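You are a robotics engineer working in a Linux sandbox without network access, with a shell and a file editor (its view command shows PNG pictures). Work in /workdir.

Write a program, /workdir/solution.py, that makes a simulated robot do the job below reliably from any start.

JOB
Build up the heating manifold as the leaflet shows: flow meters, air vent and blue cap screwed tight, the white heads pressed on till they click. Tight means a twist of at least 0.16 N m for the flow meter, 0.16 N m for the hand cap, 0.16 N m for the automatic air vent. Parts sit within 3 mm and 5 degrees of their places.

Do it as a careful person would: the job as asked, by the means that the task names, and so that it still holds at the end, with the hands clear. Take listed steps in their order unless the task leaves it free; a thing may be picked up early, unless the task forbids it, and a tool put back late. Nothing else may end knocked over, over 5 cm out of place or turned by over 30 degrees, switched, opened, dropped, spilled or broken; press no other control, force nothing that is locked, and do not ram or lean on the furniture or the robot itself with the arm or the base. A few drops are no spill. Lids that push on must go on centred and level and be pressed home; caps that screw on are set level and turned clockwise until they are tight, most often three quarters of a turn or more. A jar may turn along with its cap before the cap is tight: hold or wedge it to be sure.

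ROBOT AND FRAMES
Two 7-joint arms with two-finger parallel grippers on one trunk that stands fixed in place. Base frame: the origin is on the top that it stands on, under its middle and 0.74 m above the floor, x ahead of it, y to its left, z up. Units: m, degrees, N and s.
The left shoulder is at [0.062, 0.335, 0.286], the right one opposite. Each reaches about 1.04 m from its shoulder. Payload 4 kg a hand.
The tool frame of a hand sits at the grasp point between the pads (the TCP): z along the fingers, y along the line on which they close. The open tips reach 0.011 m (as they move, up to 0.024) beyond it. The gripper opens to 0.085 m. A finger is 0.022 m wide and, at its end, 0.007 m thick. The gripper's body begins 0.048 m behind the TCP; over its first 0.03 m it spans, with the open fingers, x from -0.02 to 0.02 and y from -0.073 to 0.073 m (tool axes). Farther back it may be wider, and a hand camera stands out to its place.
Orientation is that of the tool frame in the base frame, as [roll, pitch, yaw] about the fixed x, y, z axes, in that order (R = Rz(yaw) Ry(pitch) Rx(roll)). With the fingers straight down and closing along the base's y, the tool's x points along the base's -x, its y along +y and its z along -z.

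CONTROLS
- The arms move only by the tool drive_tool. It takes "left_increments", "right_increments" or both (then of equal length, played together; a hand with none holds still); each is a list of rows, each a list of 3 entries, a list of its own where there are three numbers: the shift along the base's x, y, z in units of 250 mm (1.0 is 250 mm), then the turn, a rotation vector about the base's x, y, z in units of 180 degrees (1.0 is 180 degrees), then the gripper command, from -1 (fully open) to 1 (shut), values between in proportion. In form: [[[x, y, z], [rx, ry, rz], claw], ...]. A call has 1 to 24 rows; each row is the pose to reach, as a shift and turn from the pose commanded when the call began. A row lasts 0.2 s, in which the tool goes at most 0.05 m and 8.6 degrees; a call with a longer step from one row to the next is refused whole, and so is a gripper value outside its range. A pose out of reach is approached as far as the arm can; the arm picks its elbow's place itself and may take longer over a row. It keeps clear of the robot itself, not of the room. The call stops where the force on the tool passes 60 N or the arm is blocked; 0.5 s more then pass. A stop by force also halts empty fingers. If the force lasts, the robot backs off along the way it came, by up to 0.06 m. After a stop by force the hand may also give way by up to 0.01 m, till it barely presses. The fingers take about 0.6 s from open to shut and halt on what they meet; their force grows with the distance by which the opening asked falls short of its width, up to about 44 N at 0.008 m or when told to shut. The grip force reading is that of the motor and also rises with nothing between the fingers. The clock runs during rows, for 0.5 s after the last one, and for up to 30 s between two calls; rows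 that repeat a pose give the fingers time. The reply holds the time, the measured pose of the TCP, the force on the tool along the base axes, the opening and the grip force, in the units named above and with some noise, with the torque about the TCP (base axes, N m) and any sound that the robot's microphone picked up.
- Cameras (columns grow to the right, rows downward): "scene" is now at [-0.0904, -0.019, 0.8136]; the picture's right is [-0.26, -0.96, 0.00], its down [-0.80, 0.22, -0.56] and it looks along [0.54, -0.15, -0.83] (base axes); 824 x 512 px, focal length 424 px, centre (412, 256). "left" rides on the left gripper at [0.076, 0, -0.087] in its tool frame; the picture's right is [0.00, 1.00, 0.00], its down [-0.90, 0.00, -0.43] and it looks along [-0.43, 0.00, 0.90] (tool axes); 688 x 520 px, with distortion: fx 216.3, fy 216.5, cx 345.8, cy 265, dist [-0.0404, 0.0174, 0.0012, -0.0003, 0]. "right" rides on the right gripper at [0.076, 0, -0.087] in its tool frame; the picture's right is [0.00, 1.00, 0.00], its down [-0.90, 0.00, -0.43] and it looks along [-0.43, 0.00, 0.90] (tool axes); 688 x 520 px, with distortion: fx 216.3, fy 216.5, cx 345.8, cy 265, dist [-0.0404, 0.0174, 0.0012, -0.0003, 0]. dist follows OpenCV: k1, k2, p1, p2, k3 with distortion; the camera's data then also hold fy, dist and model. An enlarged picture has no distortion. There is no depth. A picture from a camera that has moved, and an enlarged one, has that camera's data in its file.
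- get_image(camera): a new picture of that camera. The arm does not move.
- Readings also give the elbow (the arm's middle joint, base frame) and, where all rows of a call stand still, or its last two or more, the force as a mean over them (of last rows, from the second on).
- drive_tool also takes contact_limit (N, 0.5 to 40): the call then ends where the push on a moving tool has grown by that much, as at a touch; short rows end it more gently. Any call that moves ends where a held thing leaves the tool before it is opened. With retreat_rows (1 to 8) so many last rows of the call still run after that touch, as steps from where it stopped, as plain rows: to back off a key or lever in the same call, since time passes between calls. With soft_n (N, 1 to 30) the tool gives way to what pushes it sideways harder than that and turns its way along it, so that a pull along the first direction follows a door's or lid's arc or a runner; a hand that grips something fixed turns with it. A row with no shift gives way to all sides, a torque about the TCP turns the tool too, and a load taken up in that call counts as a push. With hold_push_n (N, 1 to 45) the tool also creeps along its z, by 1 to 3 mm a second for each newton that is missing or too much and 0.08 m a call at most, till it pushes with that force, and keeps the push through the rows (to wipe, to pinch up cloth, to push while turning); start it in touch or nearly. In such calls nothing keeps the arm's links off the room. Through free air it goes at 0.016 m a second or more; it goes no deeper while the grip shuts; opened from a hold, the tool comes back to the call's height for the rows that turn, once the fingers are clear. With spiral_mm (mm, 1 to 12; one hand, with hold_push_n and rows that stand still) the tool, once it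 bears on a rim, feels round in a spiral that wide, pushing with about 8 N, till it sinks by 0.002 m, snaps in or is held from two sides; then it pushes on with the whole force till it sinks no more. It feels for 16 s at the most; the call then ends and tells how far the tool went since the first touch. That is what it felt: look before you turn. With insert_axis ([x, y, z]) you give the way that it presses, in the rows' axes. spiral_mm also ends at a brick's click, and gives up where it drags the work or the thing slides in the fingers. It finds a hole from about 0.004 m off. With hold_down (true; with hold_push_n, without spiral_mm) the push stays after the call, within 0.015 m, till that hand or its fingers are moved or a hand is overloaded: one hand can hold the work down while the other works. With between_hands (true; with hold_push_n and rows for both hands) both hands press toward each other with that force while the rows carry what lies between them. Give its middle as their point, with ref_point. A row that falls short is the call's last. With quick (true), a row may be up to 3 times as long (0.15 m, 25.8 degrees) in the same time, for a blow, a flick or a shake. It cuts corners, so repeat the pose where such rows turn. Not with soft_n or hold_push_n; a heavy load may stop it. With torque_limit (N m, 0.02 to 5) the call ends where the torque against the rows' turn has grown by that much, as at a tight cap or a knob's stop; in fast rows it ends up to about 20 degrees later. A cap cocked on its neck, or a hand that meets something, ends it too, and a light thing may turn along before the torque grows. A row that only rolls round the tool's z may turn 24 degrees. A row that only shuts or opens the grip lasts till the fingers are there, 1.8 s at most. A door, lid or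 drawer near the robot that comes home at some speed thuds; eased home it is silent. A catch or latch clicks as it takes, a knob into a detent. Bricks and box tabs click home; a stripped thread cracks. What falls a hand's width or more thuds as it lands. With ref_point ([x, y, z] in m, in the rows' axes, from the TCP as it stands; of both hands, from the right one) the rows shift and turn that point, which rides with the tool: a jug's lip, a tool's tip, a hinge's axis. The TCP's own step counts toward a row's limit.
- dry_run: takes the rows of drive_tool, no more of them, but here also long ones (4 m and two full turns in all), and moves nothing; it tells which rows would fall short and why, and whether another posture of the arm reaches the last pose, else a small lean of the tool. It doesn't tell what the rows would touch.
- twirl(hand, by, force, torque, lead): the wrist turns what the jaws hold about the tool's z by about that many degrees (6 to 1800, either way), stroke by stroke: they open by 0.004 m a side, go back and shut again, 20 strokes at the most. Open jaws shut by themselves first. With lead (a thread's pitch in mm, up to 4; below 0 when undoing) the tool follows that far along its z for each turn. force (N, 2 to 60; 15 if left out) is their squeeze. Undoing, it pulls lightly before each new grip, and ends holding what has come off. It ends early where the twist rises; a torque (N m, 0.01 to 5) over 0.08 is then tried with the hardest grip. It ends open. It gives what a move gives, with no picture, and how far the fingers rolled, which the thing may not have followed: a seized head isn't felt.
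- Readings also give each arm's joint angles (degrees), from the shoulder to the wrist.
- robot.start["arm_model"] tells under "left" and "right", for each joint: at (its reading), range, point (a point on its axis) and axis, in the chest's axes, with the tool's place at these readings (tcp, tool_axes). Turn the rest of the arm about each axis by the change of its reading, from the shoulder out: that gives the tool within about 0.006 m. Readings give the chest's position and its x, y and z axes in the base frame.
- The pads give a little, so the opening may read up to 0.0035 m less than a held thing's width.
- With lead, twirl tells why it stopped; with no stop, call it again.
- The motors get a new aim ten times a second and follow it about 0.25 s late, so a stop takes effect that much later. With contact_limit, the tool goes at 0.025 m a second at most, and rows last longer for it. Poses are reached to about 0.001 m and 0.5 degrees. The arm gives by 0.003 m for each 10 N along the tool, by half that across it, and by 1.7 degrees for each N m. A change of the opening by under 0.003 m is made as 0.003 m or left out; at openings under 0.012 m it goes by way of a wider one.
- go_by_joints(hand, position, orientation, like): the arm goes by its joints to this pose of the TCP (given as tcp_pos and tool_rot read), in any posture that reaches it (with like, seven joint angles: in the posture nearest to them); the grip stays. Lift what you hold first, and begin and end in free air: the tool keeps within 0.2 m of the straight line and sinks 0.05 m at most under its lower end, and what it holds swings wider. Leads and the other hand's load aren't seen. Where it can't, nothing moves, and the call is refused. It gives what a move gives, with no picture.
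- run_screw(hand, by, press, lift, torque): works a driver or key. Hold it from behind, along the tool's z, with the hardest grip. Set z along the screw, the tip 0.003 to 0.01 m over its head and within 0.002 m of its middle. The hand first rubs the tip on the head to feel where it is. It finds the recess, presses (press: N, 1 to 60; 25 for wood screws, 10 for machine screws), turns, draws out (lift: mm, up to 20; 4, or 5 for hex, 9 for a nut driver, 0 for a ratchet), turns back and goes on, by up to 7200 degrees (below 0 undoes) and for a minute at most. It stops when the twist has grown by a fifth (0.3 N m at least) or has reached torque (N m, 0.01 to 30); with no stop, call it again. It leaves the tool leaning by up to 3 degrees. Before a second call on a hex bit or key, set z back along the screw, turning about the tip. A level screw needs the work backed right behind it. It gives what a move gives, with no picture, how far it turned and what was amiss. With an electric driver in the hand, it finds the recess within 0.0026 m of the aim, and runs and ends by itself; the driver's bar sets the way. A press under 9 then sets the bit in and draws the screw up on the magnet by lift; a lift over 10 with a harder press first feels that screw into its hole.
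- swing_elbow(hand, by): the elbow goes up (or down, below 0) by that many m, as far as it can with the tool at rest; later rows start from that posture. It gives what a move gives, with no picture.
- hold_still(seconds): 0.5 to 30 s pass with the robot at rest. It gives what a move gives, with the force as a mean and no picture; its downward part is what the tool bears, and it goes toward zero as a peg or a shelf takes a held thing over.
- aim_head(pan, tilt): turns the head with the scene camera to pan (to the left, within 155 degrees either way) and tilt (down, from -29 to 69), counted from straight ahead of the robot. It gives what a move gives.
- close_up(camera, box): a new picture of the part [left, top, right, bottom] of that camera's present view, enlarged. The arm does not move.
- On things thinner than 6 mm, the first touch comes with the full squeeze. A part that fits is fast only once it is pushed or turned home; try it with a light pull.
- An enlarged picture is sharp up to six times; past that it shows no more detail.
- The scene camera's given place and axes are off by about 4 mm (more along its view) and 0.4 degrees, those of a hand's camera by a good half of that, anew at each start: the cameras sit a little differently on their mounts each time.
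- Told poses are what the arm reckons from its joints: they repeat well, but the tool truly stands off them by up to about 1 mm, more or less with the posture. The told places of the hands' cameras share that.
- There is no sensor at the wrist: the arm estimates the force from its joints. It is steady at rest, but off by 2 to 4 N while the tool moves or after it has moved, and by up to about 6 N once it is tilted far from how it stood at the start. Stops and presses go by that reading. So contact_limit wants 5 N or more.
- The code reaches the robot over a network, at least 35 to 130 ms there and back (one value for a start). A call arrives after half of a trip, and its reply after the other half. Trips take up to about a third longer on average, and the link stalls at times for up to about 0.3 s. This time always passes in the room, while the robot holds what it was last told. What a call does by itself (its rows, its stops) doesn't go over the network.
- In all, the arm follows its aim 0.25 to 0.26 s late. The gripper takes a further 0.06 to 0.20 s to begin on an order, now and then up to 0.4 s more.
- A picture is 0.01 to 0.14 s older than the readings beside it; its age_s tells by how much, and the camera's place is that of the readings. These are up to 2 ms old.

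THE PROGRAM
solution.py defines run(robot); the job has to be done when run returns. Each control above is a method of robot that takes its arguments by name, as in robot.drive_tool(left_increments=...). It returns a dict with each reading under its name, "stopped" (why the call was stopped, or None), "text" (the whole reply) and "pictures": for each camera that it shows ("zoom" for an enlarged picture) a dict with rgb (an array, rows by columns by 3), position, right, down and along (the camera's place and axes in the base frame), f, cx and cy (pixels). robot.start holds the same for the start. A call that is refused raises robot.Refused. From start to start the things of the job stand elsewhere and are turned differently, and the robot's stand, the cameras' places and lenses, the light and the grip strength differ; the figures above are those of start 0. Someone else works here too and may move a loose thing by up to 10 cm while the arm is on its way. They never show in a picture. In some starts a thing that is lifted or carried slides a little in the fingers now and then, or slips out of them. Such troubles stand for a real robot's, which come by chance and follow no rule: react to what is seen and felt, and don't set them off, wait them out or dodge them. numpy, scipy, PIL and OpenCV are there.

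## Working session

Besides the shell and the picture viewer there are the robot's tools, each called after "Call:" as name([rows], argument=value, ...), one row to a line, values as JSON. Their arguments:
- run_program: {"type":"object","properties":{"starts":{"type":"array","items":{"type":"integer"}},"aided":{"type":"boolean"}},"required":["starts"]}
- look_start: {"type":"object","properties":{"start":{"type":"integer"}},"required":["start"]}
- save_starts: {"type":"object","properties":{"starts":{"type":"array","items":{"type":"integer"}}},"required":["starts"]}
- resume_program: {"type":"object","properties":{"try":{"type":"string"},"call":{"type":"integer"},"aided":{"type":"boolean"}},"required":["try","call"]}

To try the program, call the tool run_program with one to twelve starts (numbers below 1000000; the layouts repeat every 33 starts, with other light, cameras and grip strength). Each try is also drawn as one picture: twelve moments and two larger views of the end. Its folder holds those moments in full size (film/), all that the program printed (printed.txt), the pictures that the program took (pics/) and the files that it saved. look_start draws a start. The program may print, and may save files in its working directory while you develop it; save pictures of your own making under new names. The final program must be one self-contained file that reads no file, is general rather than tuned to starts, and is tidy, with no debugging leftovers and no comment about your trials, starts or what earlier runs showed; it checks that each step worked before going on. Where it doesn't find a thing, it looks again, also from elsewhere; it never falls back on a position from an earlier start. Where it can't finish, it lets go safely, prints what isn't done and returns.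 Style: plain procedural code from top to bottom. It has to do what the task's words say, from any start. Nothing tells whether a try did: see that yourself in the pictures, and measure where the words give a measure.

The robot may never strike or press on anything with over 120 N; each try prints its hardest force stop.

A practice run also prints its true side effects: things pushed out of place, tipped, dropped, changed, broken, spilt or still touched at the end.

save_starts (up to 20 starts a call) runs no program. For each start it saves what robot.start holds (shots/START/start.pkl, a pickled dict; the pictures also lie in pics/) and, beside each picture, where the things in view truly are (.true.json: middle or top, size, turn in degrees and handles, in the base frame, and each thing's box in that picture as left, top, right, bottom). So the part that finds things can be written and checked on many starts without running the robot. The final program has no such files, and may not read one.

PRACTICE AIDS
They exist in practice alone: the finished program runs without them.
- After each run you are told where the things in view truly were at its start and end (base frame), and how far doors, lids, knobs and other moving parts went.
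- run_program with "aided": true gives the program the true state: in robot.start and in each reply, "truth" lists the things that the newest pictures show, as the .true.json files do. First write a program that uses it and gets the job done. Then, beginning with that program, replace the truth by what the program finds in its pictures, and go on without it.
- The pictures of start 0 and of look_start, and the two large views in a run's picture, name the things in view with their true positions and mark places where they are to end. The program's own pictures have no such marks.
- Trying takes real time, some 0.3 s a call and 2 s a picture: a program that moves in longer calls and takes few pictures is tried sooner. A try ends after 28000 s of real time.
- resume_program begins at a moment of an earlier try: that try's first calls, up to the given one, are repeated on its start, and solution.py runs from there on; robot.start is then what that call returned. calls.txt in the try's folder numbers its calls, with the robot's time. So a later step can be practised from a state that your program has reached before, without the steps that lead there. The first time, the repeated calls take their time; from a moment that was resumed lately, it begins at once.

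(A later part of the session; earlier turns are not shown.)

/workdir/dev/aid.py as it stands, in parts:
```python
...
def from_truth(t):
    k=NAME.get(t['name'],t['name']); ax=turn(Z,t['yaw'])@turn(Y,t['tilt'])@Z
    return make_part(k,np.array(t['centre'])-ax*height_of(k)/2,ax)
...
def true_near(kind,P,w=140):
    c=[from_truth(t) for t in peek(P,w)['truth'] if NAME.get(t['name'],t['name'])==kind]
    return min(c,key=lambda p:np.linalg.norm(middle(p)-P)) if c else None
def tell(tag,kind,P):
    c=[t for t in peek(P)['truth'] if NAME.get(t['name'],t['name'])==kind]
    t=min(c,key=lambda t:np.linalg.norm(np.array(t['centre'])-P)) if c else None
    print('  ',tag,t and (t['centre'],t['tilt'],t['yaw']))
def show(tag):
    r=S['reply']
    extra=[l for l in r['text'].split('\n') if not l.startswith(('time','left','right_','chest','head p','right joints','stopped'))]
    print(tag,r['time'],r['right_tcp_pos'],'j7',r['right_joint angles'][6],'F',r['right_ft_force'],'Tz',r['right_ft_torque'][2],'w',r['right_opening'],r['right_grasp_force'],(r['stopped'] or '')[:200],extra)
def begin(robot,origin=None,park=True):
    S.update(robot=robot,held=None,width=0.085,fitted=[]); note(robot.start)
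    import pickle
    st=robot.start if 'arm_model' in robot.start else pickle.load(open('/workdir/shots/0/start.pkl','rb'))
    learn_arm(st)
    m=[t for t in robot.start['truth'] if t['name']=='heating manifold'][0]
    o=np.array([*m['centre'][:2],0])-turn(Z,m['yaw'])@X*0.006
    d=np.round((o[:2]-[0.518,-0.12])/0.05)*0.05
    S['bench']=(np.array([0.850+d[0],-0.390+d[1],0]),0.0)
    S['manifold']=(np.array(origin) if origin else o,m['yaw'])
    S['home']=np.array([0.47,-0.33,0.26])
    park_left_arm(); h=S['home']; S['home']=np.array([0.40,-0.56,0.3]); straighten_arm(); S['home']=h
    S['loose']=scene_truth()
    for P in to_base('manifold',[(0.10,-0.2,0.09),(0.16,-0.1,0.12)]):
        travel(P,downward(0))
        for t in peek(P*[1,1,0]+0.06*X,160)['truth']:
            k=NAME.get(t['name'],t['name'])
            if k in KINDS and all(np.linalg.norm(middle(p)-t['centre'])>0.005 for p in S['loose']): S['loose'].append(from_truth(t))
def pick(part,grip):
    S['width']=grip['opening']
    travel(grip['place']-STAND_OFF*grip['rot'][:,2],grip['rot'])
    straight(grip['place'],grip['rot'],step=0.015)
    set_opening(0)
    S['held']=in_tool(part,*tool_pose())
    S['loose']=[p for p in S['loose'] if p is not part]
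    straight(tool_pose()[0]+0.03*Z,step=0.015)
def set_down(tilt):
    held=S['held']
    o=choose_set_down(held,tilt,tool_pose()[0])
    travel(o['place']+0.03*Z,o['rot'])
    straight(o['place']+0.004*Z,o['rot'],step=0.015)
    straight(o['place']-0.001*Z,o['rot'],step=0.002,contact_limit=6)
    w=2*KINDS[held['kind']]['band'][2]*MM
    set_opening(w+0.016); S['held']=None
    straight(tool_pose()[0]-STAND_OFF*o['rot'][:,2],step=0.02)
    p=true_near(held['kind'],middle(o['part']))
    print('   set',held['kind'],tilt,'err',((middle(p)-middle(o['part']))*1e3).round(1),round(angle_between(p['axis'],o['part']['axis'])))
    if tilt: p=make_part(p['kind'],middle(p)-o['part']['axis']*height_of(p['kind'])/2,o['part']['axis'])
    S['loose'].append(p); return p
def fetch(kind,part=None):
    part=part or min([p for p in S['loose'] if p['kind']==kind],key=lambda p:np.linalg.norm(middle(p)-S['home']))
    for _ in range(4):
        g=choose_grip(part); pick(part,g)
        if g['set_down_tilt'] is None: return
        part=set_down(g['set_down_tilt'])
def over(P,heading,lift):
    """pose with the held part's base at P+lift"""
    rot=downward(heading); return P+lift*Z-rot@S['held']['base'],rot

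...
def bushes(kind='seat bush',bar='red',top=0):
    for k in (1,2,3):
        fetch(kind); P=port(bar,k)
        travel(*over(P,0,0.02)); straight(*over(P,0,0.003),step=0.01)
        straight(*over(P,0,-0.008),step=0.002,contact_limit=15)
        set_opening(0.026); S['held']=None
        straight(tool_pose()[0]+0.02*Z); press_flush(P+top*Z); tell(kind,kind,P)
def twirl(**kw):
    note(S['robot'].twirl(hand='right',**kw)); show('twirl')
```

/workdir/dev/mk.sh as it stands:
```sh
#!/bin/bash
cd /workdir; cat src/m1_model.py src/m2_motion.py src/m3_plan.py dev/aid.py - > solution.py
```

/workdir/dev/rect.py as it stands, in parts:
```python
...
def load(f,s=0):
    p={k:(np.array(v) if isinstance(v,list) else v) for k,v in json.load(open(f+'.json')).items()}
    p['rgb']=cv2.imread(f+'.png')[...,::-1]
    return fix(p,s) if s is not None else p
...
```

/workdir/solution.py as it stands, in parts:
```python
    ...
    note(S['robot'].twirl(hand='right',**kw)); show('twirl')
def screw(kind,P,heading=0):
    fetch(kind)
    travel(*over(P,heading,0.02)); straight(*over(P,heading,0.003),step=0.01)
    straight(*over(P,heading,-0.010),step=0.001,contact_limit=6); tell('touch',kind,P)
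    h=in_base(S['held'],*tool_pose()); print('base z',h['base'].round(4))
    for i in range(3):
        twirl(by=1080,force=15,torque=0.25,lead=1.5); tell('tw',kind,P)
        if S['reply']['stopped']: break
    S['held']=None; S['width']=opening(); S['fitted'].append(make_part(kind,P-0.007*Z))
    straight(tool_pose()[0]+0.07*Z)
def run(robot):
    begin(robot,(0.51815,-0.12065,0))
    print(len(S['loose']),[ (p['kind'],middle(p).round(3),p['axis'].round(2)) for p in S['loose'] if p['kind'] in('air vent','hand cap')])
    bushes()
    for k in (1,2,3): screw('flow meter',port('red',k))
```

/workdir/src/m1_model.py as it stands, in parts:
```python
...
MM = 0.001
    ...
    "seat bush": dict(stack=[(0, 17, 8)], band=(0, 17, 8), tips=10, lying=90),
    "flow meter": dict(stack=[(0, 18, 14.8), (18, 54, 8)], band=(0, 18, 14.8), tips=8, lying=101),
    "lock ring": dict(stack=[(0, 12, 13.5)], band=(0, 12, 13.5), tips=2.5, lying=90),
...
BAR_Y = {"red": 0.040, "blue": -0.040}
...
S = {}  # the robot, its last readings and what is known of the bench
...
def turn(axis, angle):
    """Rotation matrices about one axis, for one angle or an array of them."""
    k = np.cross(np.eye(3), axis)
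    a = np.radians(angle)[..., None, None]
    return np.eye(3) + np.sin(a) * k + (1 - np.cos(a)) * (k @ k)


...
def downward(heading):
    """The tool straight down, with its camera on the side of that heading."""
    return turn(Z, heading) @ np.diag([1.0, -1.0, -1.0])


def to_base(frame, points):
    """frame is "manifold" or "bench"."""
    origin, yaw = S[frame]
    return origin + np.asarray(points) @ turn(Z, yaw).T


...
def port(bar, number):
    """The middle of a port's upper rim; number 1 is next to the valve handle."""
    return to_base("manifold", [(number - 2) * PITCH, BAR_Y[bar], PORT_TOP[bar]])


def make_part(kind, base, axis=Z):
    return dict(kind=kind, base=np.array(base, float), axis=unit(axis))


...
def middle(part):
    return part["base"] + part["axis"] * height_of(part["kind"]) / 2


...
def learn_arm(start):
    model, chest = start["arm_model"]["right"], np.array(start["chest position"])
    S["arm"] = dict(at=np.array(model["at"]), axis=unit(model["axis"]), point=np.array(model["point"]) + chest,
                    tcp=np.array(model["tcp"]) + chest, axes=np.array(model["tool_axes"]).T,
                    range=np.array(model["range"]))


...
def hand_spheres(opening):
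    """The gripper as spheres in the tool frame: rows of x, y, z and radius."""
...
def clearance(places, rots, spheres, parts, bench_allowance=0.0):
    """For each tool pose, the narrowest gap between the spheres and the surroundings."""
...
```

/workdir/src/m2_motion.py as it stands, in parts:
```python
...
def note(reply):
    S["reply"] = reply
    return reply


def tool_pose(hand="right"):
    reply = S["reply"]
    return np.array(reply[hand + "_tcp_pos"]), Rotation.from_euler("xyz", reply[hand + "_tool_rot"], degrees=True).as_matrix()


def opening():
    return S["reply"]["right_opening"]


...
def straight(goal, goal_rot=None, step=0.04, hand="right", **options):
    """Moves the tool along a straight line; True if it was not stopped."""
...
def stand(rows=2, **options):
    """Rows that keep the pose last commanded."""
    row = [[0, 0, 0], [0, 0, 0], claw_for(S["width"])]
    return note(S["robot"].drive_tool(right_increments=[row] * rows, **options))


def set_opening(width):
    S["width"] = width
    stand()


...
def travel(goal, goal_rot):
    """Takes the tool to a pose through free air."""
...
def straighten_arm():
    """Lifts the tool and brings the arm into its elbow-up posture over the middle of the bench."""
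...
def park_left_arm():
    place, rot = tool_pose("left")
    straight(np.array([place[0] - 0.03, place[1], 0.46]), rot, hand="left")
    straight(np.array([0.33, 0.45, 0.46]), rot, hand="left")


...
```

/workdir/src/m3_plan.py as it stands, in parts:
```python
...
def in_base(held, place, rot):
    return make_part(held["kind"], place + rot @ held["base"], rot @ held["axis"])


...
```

```bash
cd /workdir
python3 - <<'EOF'
s=open('dev/aid.py').read()
a=s.index("    for P in to_base('manifold',[(0.10,-0.2,0.09)"); b=s.index("def pick")
s=s[:a]+"""    S['loose']+=[make_part('hand cap',(0.7065,-0.196,0)),make_part('air vent',(0.6635,-0.3665,0.017),(-0.0197,0.0445,0))]
"""+s[b:]
s=s.replace("""    p=true_near(held['kind'],middle(o['part']))
""","""    p=true_near(held['kind'],middle(o['part'])) or o['part']
""")
s+='''
def screw(kind,P,heading=0):
    fetch(kind)
    travel(*over(P,heading,0.02)); straight(*over(P,heading,0.003),step=0.01)
    straight(*over(P,heading,-0.010),step=0.001,contact_limit=6); tell('touch',kind,P)
    h=in_base(S['held'],*tool_pose()); print('base z',h['base'].round(4))
    if kind=='flow meter':
        set_opening(0.038); straight(tool_pose()[0]+0.005*Z)
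    for i in range(3):
        twirl(by=1800,force=15,torque=0.25,lead=1.5); tell('tw',kind,P)
        if S['reply']['stopped']: break
    S['held']=None; S['width']=opening(); S['fitted'].append(make_part(kind,P-0.007*Z))
    straight(tool_pose()[0]+0.07*Z)
'''
open('dev/aid.py','w').write(s)
EOF
sed -i 's/band=(0, 18, 14.8), tips=8/band=(0, 18, 14.8), tips=3/' src/m1_model.py
dev/mk.sh <<'EOF'
def run(robot):
    begin(robot,(0.51815,-0.12065,0))
    bushes()
    for k in (1,2,3): screw('flow meter',port('red',k))
    for k in (1,2,3):
        fetch('lock ring'); P=port('red',k); T=P+(0.054-0.007)*Z
        travel(*over(T,90,0.02)); straight(*over(T,90,0.003),step=0.01)
        straight(*over(T,90,-0.040),step=0.002,contact_limit=8); show('ring'); tell('ring','lock ring',T)
        print(in_base(S['held'],*tool_pose())['base'])
        stand(8,hold_push_n=15); show('ring'); tell('ring','lock ring',T)
        set_opening(0.036); S['held']=None; straight(tool_pose()[0]+0.07*Z); tell('ring','lock ring',T)
    screw('air vent',port('red',4))
    bushes('valve insert','blue',0.005)
    screw('hand cap',port('blue',2))
EOF
```

```text
(no output)
```

Call:
run_program(starts=[0], aided=true)

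```text
start 0: the program ran to its end; ended at 916 s after 302 calls; force stops 0; side effects: none; picture: runs/017_start0/film.png
truly, at the start (base frame, m): heating manifold middle [0.524, -0.12, 0.053], turned 0.0 degrees; seat bush middle [0.683, -0.244, 0.009], turned 21.0 degrees; lock ring middle [0.301, -0.26, 0.006], turned 93.0 degrees; valve insert middle [0.319, -0.208, 0.011], turned -141.0 degrees; seat bush middle [0.333, -0.17, 0.009], turned 144.0 degrees; lock ring middle [0.364, -0.316, 0.006], turned 46.0 degrees; valve insert middle [0.443, -0.349, 0.011], turned 58.0 degrees; seat bush middle [0.726, -0.36, 0.009], turned -56.0 degrees; lock ring middle [0.551, -0.234, 0.006], turned 4.0 degrees; valve insert middle [0.729, -0.297, 0.011], turned -27.0 degrees; dial thermometer middle [0.787, -0.206, 0.013], turned -10.0 degrees; flow meter middle [0.479, -0.264, 0.013], turned 131.0 degrees; flow meter middle [0.272, -0.104, 0.013], turned -146.0 degrees; flow meter middle [0.568, -0.341, 0.013], turned 7.0 degrees; actuator head middle [0.399, -0.241, 0.019], turned 69.0 degrees; actuator head middle [0.722, -0.112, 0.019], turned 48.0 degrees
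truly, at the end (base frame, m): heating manifold middle [0.523, -0.121, 0.053], turned 0.0 degrees; seat bush middle [0.517, -0.081, 0.098], turned 14.0 degrees; lock ring middle [0.576, -0.081, 0.123], turned 143.0 degrees; valve insert middle [0.517, -0.161, 0.073], turned -173.0 degrees; seat bush middle [0.46, -0.08, 0.098], turned 113.0 degrees; lock ring middle [0.46, -0.081, 0.123], turned 142.0 degrees; valve insert middle [0.459, -0.161, 0.073], turned 59.0 degrees; seat bush middle [0.576, -0.081, 0.098], turned -50.0 degrees; lock ring middle [0.518, -0.082, 0.123], turned 40.0 degrees; valve insert middle [0.574, -0.161, 0.073], turned -36.0 degrees; dial thermometer middle [0.787, -0.206, 0.013], turned -10.0 degrees; flow meter middle [0.459, -0.081, 0.126], turned -73.0 degrees; flow meter middle [0.575, -0.081, 0.126], turned -89.0 degrees; flow meter middle [0.517, -0.081, 0.126], turned -89.0 degrees; actuator head middle [0.399, -0.241, 0.019], turned 69.0 degrees; actuator head middle [0.722, -0.112, 0.019], turned 48.0 degrees
7 w 0.0444 0.0  ['fingers rolled: 880.0', 'strokes: 6']
   tw ([0.575, -0.08, 0.127], 0, 102.0)
twirl 540.4 [0.5754, -0.08, 0.1318] j7 -17.2 F [1.8, -1.5, -0.1] Tz -0.11 w 0.0444 0.0 the twist at the wrist rose to the torque asked for ['fingers rolled: 181.0', 'strokes: 4']
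   tw ([0.575, -0.08, 0.126], 0, -89.0)
ring 555.4 [0.4601, -0.0814, 0.1779] j7 44.6 F [0.2, 0.3, 1.8] Tz -0.18 w 0.028 43.7 stopped in row 5 (right hand): the force on the tool changed by as much as was asked; the commanded pose now lies on the row's line, as far along as the tool got []
   ring ([0.461, -0.081, 0.157], 0, 130.0)
[ 0.46019939 -0.0814567   0.15130006]
ring 557.7 [0.4596, -0.0809, 0.1692] j7 44.3 F [-0.4, 0.7, 1.5] Tz -0.11 w 0.028 43.7  []
   ring ([0.46, -0.081, 0.148], 0, 130.0)
   ring ([0.46, -0.081, 0.123], 0, 142.0)
ring 576.1 [0.5175, -0.0814, 0.1436] j7 47.9 F [0.1, -1.4, 9.2] Tz -0.14 w 0.028 43.7  []
   ring ([0.518, -0.081, 0.123], 0, 40.0)
[ 0.51837577 -0.080671    0.11730149]
ring 578.3 [0.5175, -0.0814, 0.1436] j7 47.9 F [-1.9, -2.8, 16.1] Tz -0.12 w 0.028 43.9  []
   ring ([0.518, -0.081, 0.123], 0, 40.0)
   ring ([0.518, -0.081, 0.123], 0, 40.0)
   set lock ring 0 err [-0.  0.  0.] 0
ring 611.8 [0.5754, -0.0805, 0.1438] j7 52.4 F [-0.9, 1.1, 8.3] Tz -0.33 w 0.0276 43.8  []
   ring ([0.576, -0.08, 0.123], 0, 143.0)
[ 0.5760173  -0.08017881  0.11730159]
ring 614.0 [0.5755, -0.0805, 0.1438] j7 52.4 F [-3.0, 0.0, 14.8] Tz -0.32 w 0.0276 43.9  []
   ring ([0.576, -0.08, 0.123], 0, 143.0)
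   ring ([0.576, -0.081, 0.123], 0, 143.0)
   set air vent 0 err [0. 0. 0.] 0
   touch None
base z [ 0.6328 -0.0803  0.104 ]
twirl 714.1 [0.6336, -0.0803, 0.1511] j7 -158.2 F [1.3, -0.4, -1.3] Tz 0.02 w 0.0504 0.0  ['fingers rolled: 870.0', 'strokes: 6']
   tw None
twirl 750.4 [0.6333, -0.0805, 0.1507] j7 -18.1 F [0.6, -0.4, 1.2] Tz -0.19 w 0.0504 0.1 the twist at the wrist rose to the torque asked for ['fingers rolled: 193.0', 'strokes: 4']
   tw None
   valve insert ([0.459, -0.161, 0.073], 0, 59.0)
   valve insert ([0.517, -0.161, 0.073], 0, -173.0)
   valve insert ([0.575, -0.161, 0.073], 0, -36.0)
   touch None
base z [ 0.5198 -0.1607  0.0783]
twirl 888.5 [0.5163, -0.1605, 0.1099] j7 -174.9 F [1.9, -0.6, 0.2] Tz -0.1 w 0.0472 0.0  ['fingers rolled: 910.0', 'strokes: 6']
   tw None
twirl 915.0 [0.5167, -0.1597, 0.1089] j7 -113.5 F [1.1, -0.4, -0.2] Tz -0.14 w 0.0463 0.1 the twist at the wrist rose to the torque asked for ['fingers rolled: 144.0', 'strokes: 3']
   tw None
```

```bash
cd /workdir; grep -E "touch|tw |twirl" runs/017_start0/printed.txt | cut -c1-230 | head -16
cat >> dev/aid.py <<'EOF'
def resumed(robot,origin):
    import pickle
    S.update(robot=robot,held=None,fitted=[],loose=[]); note(robot.start); S['width']=opening()
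    print('arm_model' in robot.start)
    learn_arm(robot.start if 'arm_model' in robot.start else pickle.load(open('/workdir/shots/0/start.pkl','rb')))
    S['bench']=(np.array([0.85,-0.39,0]),0.0); S['manifold']=(np.array(origin),0.0); S['home']=np.array([0.47,-0.33,0.26])
    S['fitted']=[make_part(k,port(b,n)-0.007*Z) for k,b,n in [('flow meter','red',1),('flow meter','red',2),('flow meter','red',3),('air vent','red',4),('hand cap','blue',2)]]
EOF
dev/mk.sh <<'EOF'
def run(robot):
    resumed(robot,(0.5172,-0.1213,0))
    S['loose']=[from_truth(dict(name=n,centre=c,yaw=y,tilt=t)) for n,c,y,t in [('actuator head',[0.399,-0.241,0.019],69,90),('actuator head',[0.722,-0.112,0.019],48,90),('dial thermometer',[0.787,-0.206,0.013],-10,50)]]
    for k in (1,3):
        fetch('actuator head'); P=port('blue',k)
        travel(*over(P,90,0.025)); straight(*over(P,90,0.007),step=0.01)
        straight(*over(P,90,-0.012),step=0.001,contact_limit=6); show('touch'); tell('touch','actuator head',P)
        print('base z',in_base(S['held'],*tool_pose())['base'].round(4))
        for f in (10,20,30,40):
            stand(8,hold_push_n=f); show('push%d'%f); tell('','actuator head',P)
        stand(5,hold_push_n=1)
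        straight(tool_pose()[0]+0.002*Z); show('pull')
        set_opening(0.048); S['held']=None; straight(tool_pose()[0]+0.07*Z); tell('done','actuator head',P)
        S['fitted'].append(make_part('actuator head',P-0.005*Z))
    fetch('thermometer'); P=port('blue',4)
    travel(*over(P,90,0.025)); straight(*over(P,90,0.003),step=0.01); tell('hover','thermometer',P)
    straight(*over(P,90,-0.022),step=0.001,contact_limit=6); show('touch'); tell('touch','thermometer',P)
    print('base z',in_base(S['held'],*tool_pose())['base'].round(4))
    for f in (10,20,30,40):
        stand(8,hold_push_n=f); show('push%d'%f); tell('','thermometer',P)
    set_opening(0.05); S['held']=None; straight(tool_pose()[0]+0.07*Z); tell('done','thermometer',P)
EOF
```

```text
   touch ([0.459, -0.081, 0.131], 0, -77.0)
twirl 203.9 [0.4585, -0.0804, 0.1326] j7 -175.5 F [2.4, 1.2, -0.4] Tz -0.11 w 0.0444 0.0  ['fingers rolled: 900.0', 'strokes: 6']
   tw ([0.459, -0.081, 0.127], 0, 102.0)
twirl 229.7 [0.459, -0.0805, 0.1324] j7 -122.0 F [0.3, -1.1, -0.7] Tz -0.22 w 0.0444 0.0 the twist at the wrist rose to the torque asked for ['fingers rolled: 144.0', 'strokes: 3']
   tw ([0.459, -0.081, 0.126], 0, -73.0)
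   touch ([0.517, -0.081, 0.131], 0, -94.0)
twirl 347.5 [0.517, -0.0805, 0.1318] j7 -171.2 F [-0.3, -0.9, -0.2] Tz -0.02 w 0.0444 0.0  ['fingers rolled: 890.0', 'strokes: 6']
   tw ([0.517, -0.081, 0.127], 0, 95.0)
twirl 382.2 [0.5175, -0.0805, 0.1313] j7 -23.0 F [-0.2, -0.7, -0.1] Tz -0.32 w 0.0444 0.0 the twist at the wrist rose to the torque asked for ['fingers rolled: 181.0', 'strokes: 4']
   tw ([0.517, -0.081, 0.126], 0, -89.0)
   touch ([0.575, -0.08, 0.131], 0, -97.0)
twirl 505.0 [0.5755, -0.0799, 0.1318] j7 -164.9 F [1.2, -0.7, 0.2] Tz -0.17 w 0.0444 0.0  ['fingers rolled: 880.0', 'strokes: 6']
   tw ([0.575, -0.08, 0.127], 0, 102.0)
twirl 540.4 [0.5754, -0.08, 0.1318] j7 -17.2 F [1.8, -1.5, -0.1] Tz -0.11 w 0.0444 0.0 the twist at the wrist rose to the torque asked for ['fingers rolled: 181.0', 'strokes: 4']
   tw ([0.575, -0.08, 0.126], 0, -89.0)
   touch None
```

Call:
resume_program(try="017_start0", call=302, aided=true)

```text
start 0: the program crashed; ended at 930 s after 6 calls; force stops 0; side effects: none; picture: runs/018_start0/film.png
truly, at the start (base frame, m): heating manifold middle [0.524, -0.12, 0.053], turned 0.0 degrees; seat bush middle [0.683, -0.244, 0.009], turned 21.0 degrees; lock ring middle [0.301, -0.26, 0.006], turned 93.0 degrees; valve insert middle [0.319, -0.208, 0.011], turned -141.0 degrees; seat bush middle [0.333, -0.17, 0.009], turned 144.0 degrees; lock ring middle [0.364, -0.316, 0.006], turned 46.0 degrees; valve insert middle [0.443, -0.349, 0.011], turned 58.0 degrees; seat bush middle [0.726, -0.36, 0.009], turned -56.0 degrees; lock ring middle [0.551, -0.234, 0.006], turned 4.0 degrees; valve insert middle [0.729, -0.297, 0.011], turned -27.0 degrees; dial thermometer middle [0.787, -0.206, 0.013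], turned -10.0 degrees; flow meter middle [0.479, -0.264, 0.013], turned 131.0 degrees; flow meter middle [0.272, -0.104, 0.013], turned -146.0 degrees; flow meter middle [0.568, -0.341, 0.013], turned 7.0 degrees; actuator head middle [0.399, -0.241, 0.019], turned 69.0 degrees; actuator head middle [0.722, -0.112, 0.019], turned 48.0 degrees
truly, at the end (base frame, m): heating manifold middle [0.523, -0.121, 0.053], turned 0.0 degrees; seat bush middle [0.517, -0.081, 0.098], turned 14.0 degrees; lock ring middle [0.576, -0.081, 0.123], turned 143.0 degrees; valve insert middle [0.517, -0.161, 0.073], turned -173.0 degrees; seat bush middle [0.46, -0.08, 0.098], turned 113.0 degrees; lock ring middle [0.46, -0.081, 0.123], turned 142.0 degrees; valve insert middle [0.459, -0.161, 0.073], turned 59.0 degrees; seat bush middle [0.576, -0.081, 0.098], turned -50.0 degrees; lock ring middle [0.518, -0.082, 0.123], turned 40.0 degrees; valve insert middle [0.574, -0.161, 0.073], turned -36.0 degrees; dial thermometer middle [0.787, -0.206, 0.013], turned -10.0 degrees; flow meter middle [0.459, -0.081, 0.126], turned -73.0 degrees; flow meter middle [0.575, -0.081, 0.126], turned -89.0 degrees; flow meter middle [0.517, -0.081, 0.126], turned -89.0 degrees; actuator head middle [0.436, -0.276, 0.019], turned -82.0 degrees; actuator head middle [0.722, -0.112, 0.019], turned 48.0 degrees
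True
Traceback (most recent call last):
  File "solution.py", line 712, in run
    fetch('actuator head'); P=port('blue',k)
    ~~~~~^^^^^^^^^^^^^^^^^
  File "solution.py", line 664, in fetch
    part=set_down(g['set_down_tilt'])
  File "solution.py", line 649, in set_down
    travel(o['place']+0.03*Z,o['rot'])
    ~~~~~~^^^^^^^^^^^^^^^^^^^^^^^^^^^^
  File "solution.py", line 385, in travel
    raise Failed("the " + had["kind"] + " slipped out")
<run_path>.Failed: the actuator head slipped out
```

```bash
cd /workdir; tail -7 runs/018_start0/calls.txt; ls runs/018_start0/film; python3 - <<'EOF'
import cv2,glob,numpy as np
f=sorted(glob.glob('/workdir/runs/018_start0/film/*.png'))
ims=[cv2.resize(cv2.imread(x)[140:340,320:560],None,fx=1.4,fy=1.4) for x in f[-8:]]
while len(ims)%4: ims.append(ims[0]*0)
cv2.imwrite('/tmp/a.png',np.vstack([np.hstack(ims[i:i+4]) for i in range(0,len(ims),4)]))
EOF
```

```text
302 916.1 s drive_tool
303 921.1 s drive_tool
304 923.3 s drive_tool
305 924.6 s drive_tool
306 926.5 s drive_tool
307 927.7 s drive_tool
308 930.5 s drive_tool
00_0s.png
01_26s.png
02_43s.png
03_70s.png
04_86s.png
05_119s.png
06_204s.png
07_275s.png
08_404s.png
09_570s.png
10_714s.png
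11_930s.png
```

View /tmp/a.png

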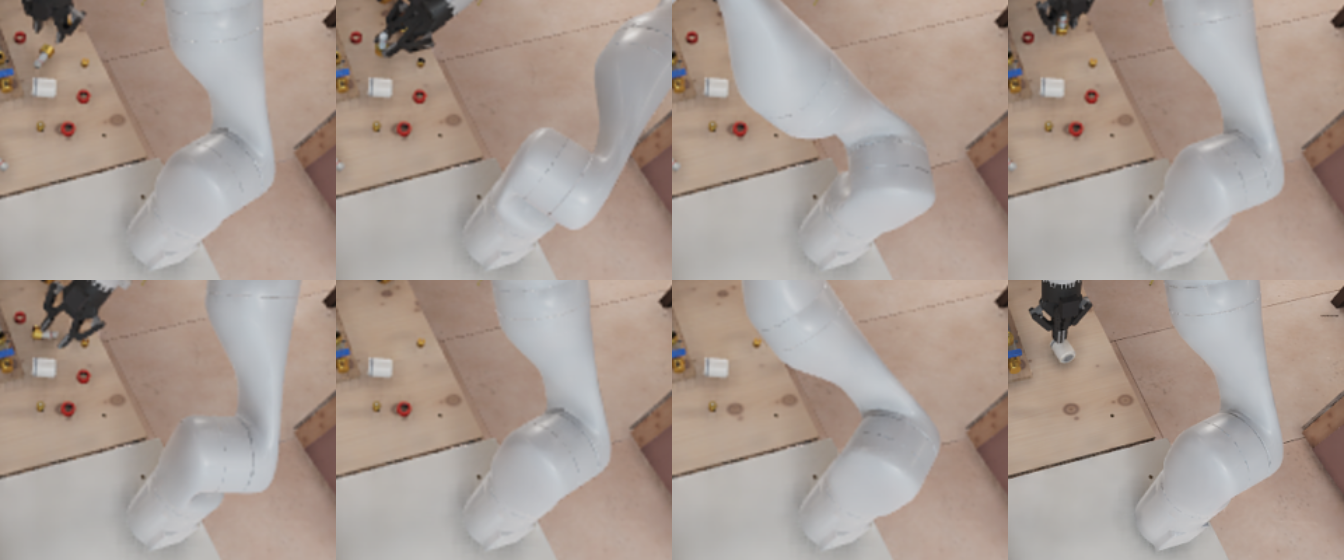

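```bash
cd /workdir
python3 - <<'EOF'
s=open('solution.py').read()
r=s[s.index('def run(robot):'):]
r=r.replace("    for k in (1,3):\n","    stand(3)\n    S['loose']=S['loose'][::-1]\n    for k in (1,3):\n").replace("fetch('actuator head');","fetch('actuator head',[p for p in S['loose'] if p['kind']=='actuator head'][0]);")
open('/tmp/r.py','w').write(r)
EOF
dev/mk.sh < /tmp/r.py
```

```text
(no output)
```

Call:
resume_program(try="017_start0", call=302, aided=true)

```text
start 0: the program crashed; ended at 968 s after 29 calls; force stops 0; side effects: none; picture: runs/019_start0/film.png
truly, at the start (base frame, m): heating manifold middle [0.524, -0.12, 0.053], turned 0.0 degrees; seat bush middle [0.683, -0.244, 0.009], turned 21.0 degrees; lock ring middle [0.301, -0.26, 0.006], turned 93.0 degrees; valve insert middle [0.319, -0.208, 0.011], turned -141.0 degrees; seat bush middle [0.333, -0.17, 0.009], turned 144.0 degrees; lock ring middle [0.364, -0.316, 0.006], turned 46.0 degrees; valve insert middle [0.443, -0.349, 0.011], turned 58.0 degrees; seat bush middle [0.726, -0.36, 0.009], turned -56.0 degrees; lock ring middle [0.551, -0.234, 0.006], turned 4.0 degrees; valve insert middle [0.729, -0.297, 0.011], turned -27.0 degrees; dial thermometer middle [0.787, -0.206, 0.013], turned -10.0 degrees; flow meter middle [0.479, -0.264, 0.013], turned 131.0 degrees; flow meter middle [0.272, -0.104, 0.013], turned -146.0 degrees; flow meter middle [0.568, -0.341, 0.013], turned 7.0 degrees; actuator head middle [0.399, -0.241, 0.019], turned 69.0 degrees; actuator head middle [0.722, -0.112, 0.019], turned 48.0 degrees
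truly, at the end (base frame, m): heating manifold middle [0.523, -0.121, 0.053], turned 0.0 degrees; lock ring middle [0.576, -0.081, 0.123], turned 143.0 degrees; lock ring middle [0.46, -0.081, 0.123], turned 142.0 degrees; valve insert middle [0.459, -0.161, 0.073], turned 59.0 degrees; lock ring middle [0.518, -0.082, 0.123], turned 40.0 degrees; dial thermometer middle [0.787, -0.206, 0.013], turned -10.0 degrees; flow meter middle [0.459, -0.081, 0.126], turned -73.0 degrees; flow meter middle [0.575, -0.081, 0.126], turned -89.0 degrees; flow meter middle [0.517, -0.081, 0.126], turned -89.0 degrees; actuator head middle [0.399, -0.241, 0.019], turned 69.0 degrees; actuator head middle [0.595, -0.226, 0.019], turned -12.0 degrees; hand cap middle [0.517, -0.161, 0.087], turned 127.0 degrees; automatic air vent middle [0.633, -0.081, 0.129], turned -100.0 degrees; electric cross screwdriver middle [0.293, 0.491, 0.159], turned 180.0 degrees; heating manifold leaflet middle [0.522, 0.069, 0.203], turned 0.0 degrees; way bar (green end pushed in: it drives in; red: o middle [0.293, 0.496, 0.108], slid to 0.005 (shut -0.005, open 0.005)
truly, parts that move: way bar (green end pushed in: it drives in; red: o slides from -5 (shut) to 5 (open) mm: 5 at the start, 5 to 5 on the way, 5 at the end
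True
   set actuator head 90 err [ 2.  1. -0.] 91
   set actuator head 0 err [-0.  0.  0.] 180
Traceback (most recent call last):
  File "solution.py", line 714, in run
    fetch('actuator head',[p for p in S['loose'] if p['kind']=='actuator head'][0]); P=port('blue',k)
    ~~~~~^^^^^^^^^^^^^^^^^^^^^^^^^^^^^^^^^^^^^^^^^^^^^^^^^^^^^^^^^^^^^^^^^^^^^^^^^^
  File "solution.py", line 664, in fetch
    part=set_down(g['set_down_tilt'])
  File "solution.py", line 649, in set_down
    travel(o['place']+0.03*Z,o['rot'])
    ~~~~~~^^^^^^^^^^^^^^^^^^^^^^^^^^^^
  File "solution.py", line 385, in travel
    raise Failed("the " + had["kind"] + " slipped out")
<run_path>.Failed: the actuator head slipped out
```

```bash
cd /workdir
cat > src/m4_see.py <<'EOF'

# ---------------------------------------------------------------- pictures

CAMERA_PLACE = np.array([0.0755, 0, -0.0864])  # in the tool frame, as told
CAMERA_AXES = np.array([[0, 1, 0], [-0.9026, 0, -0.4305], [-0.4305, 0, 0.9026]]).T


def camera_over(target, height, heading, aside=0.0):
    """The upright tool pose that has the camera at that height over the target, or beyond it by aside."""
    rot = downward(heading)
    return np.asarray(target) + height * Z + rot @ (aside * X - CAMERA_PLACE), rot


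def snap(box):
    """An enlarged picture of that box of the hand camera's view."""
    picture = S["robot"].close_up(camera="right", box=[int(v) for v in box])["pictures"]["zoom"]
    axes = np.array([picture["right"], picture["down"], picture["along"]]).T
    return dict(rgb=picture["rgb"], told_place=np.array(picture["position"]), told_axes=axes,
                f=picture["f"], centre=np.array([picture["cx"], picture["cy"]]), tool=tool_pose(), opening=opening())


def snap_points(points, margin=0.0):
    """An enlarged picture that holds those points and a margin around them."""
    place, rot = tool_pose()
    lens = S["robot"].start["pictures"]["right"]
    seen = ((np.atleast_2d(points) - place) @ rot - CAMERA_PLACE) @ CAMERA_AXES
    depth = np.maximum(seen[:, 2:], 0.03)
    pixels = lens["f"] * seen[:, :2] / depth + [lens["cx"], lens["cy"]]
    pad = lens["f"] * margin / depth + 4
    low, high = (pixels - pad).min(0), (pixels + pad).max(0)
    width = np.clip(max(high[0] - low[0], (high[1] - low[1]) / 0.75), 116, 688) // 4 * 4
    size = np.array([width, width * 0.75])
    corner = np.clip((low + high - size) / 2, 0, np.array([688, 520]) - size).astype(int)
    return snap([*corner, *(corner + size)])

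EOF
sed -i 's#src/m3_plan.py dev/aid.py#src/m3_plan.py src/m4_see.py dev/aid.py#' dev/mk.sh
dev/mk.sh <<'EOF'
import pickle
SHIFT={(514,-134):(0,0),(502,-131):(0,0),(502,-185):(0,-50),(576,-126):(0,0),(441,-128):(-50,0),(514,-235):(0,-100),(561,-221):(50,-100),(494,-128):(0,0)}
def run(robot):
    S.update(robot=robot,held=None,width=0.085,fitted=[],loose=[]); note(robot.start); learn_arm(robot.start)
    m=[t for t in robot.start['truth'] if t['name']=='heating manifold'][0]
    o=np.array([*m['centre'][:2],0])-turn(Z,m['yaw'])@X*0.006
    key=tuple(int(v) for v in (o[:2]*1e3).round())
    d=np.array(SHIFT[key])*MM if key in SHIFT else np.round((o[:2]-[0.518,-0.12])/0.05)*0.05
    S['bench']=(np.array([0.850+d[0],-0.390+d[1],0]),0.0); S['manifold']=(o,m['yaw'])
    S['home']=np.array([0.50,-0.30,0.30]); D=dict(bench=S['bench'],manifold=S['manifold'],truth=robot.start['truth'])
    park_left_arm(); straighten_arm(); set_opening(0)
    travel(*camera_over((0.54,-0.22,0),0.47,70))
    D['over']=[snap([60,0,628,426])]
    travel(*camera_over((0.60,-0.27,0),0.44,0))
    D['over'].append(snap([100,0,588,366]))
    holes=np.array([port(b,n) for b in BAR_Y for n in (1,2,3)]); c=holes.mean(0); D['cal']=[]
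    for heading,h in [(-120,0.2),(-50,0.29),(20,0.16),(90,0.29),(160,0.2)]:
        try: travel(*camera_over(c,h,heading,0.02))
        except Failed as e: print(heading,e); continue
        D['cal'].append(snap_points(holes,0.02))
    D['survey']=[]
    for x,y in [(-0.5,0.30),(-0.36,0.28),(-0.2,0.28),(-0.07,0.28),(-0.07,0.08),(-0.2,0.08),(-0.36,0.08),(-0.5,0.10)]:
        P=to_base('bench',(x,y,0)); ok=False
        rad=np.degrees(np.arctan2(P[1]+0.335,P[0]-0.062))
        for dh,back in [(0,0),(0,.03),(-90,0),(90,0),(0,.06),(0,.09),(150,0)]:
            try:
                p,R=camera_over(P,0.30,rad+dh,-back)
                if clearance(p,R,hand_spheres(0),[])[0]<0.02: continue
                travel(p,R); ok=True; break
            except Failed as e: pass
        if ok: D['survey'].append(snap([172,32,516,290]))
        else: print('no view',x,y)
    pickle.dump(D,open('data.pkl','wb'))
EOF
```

```text
(no output)
```

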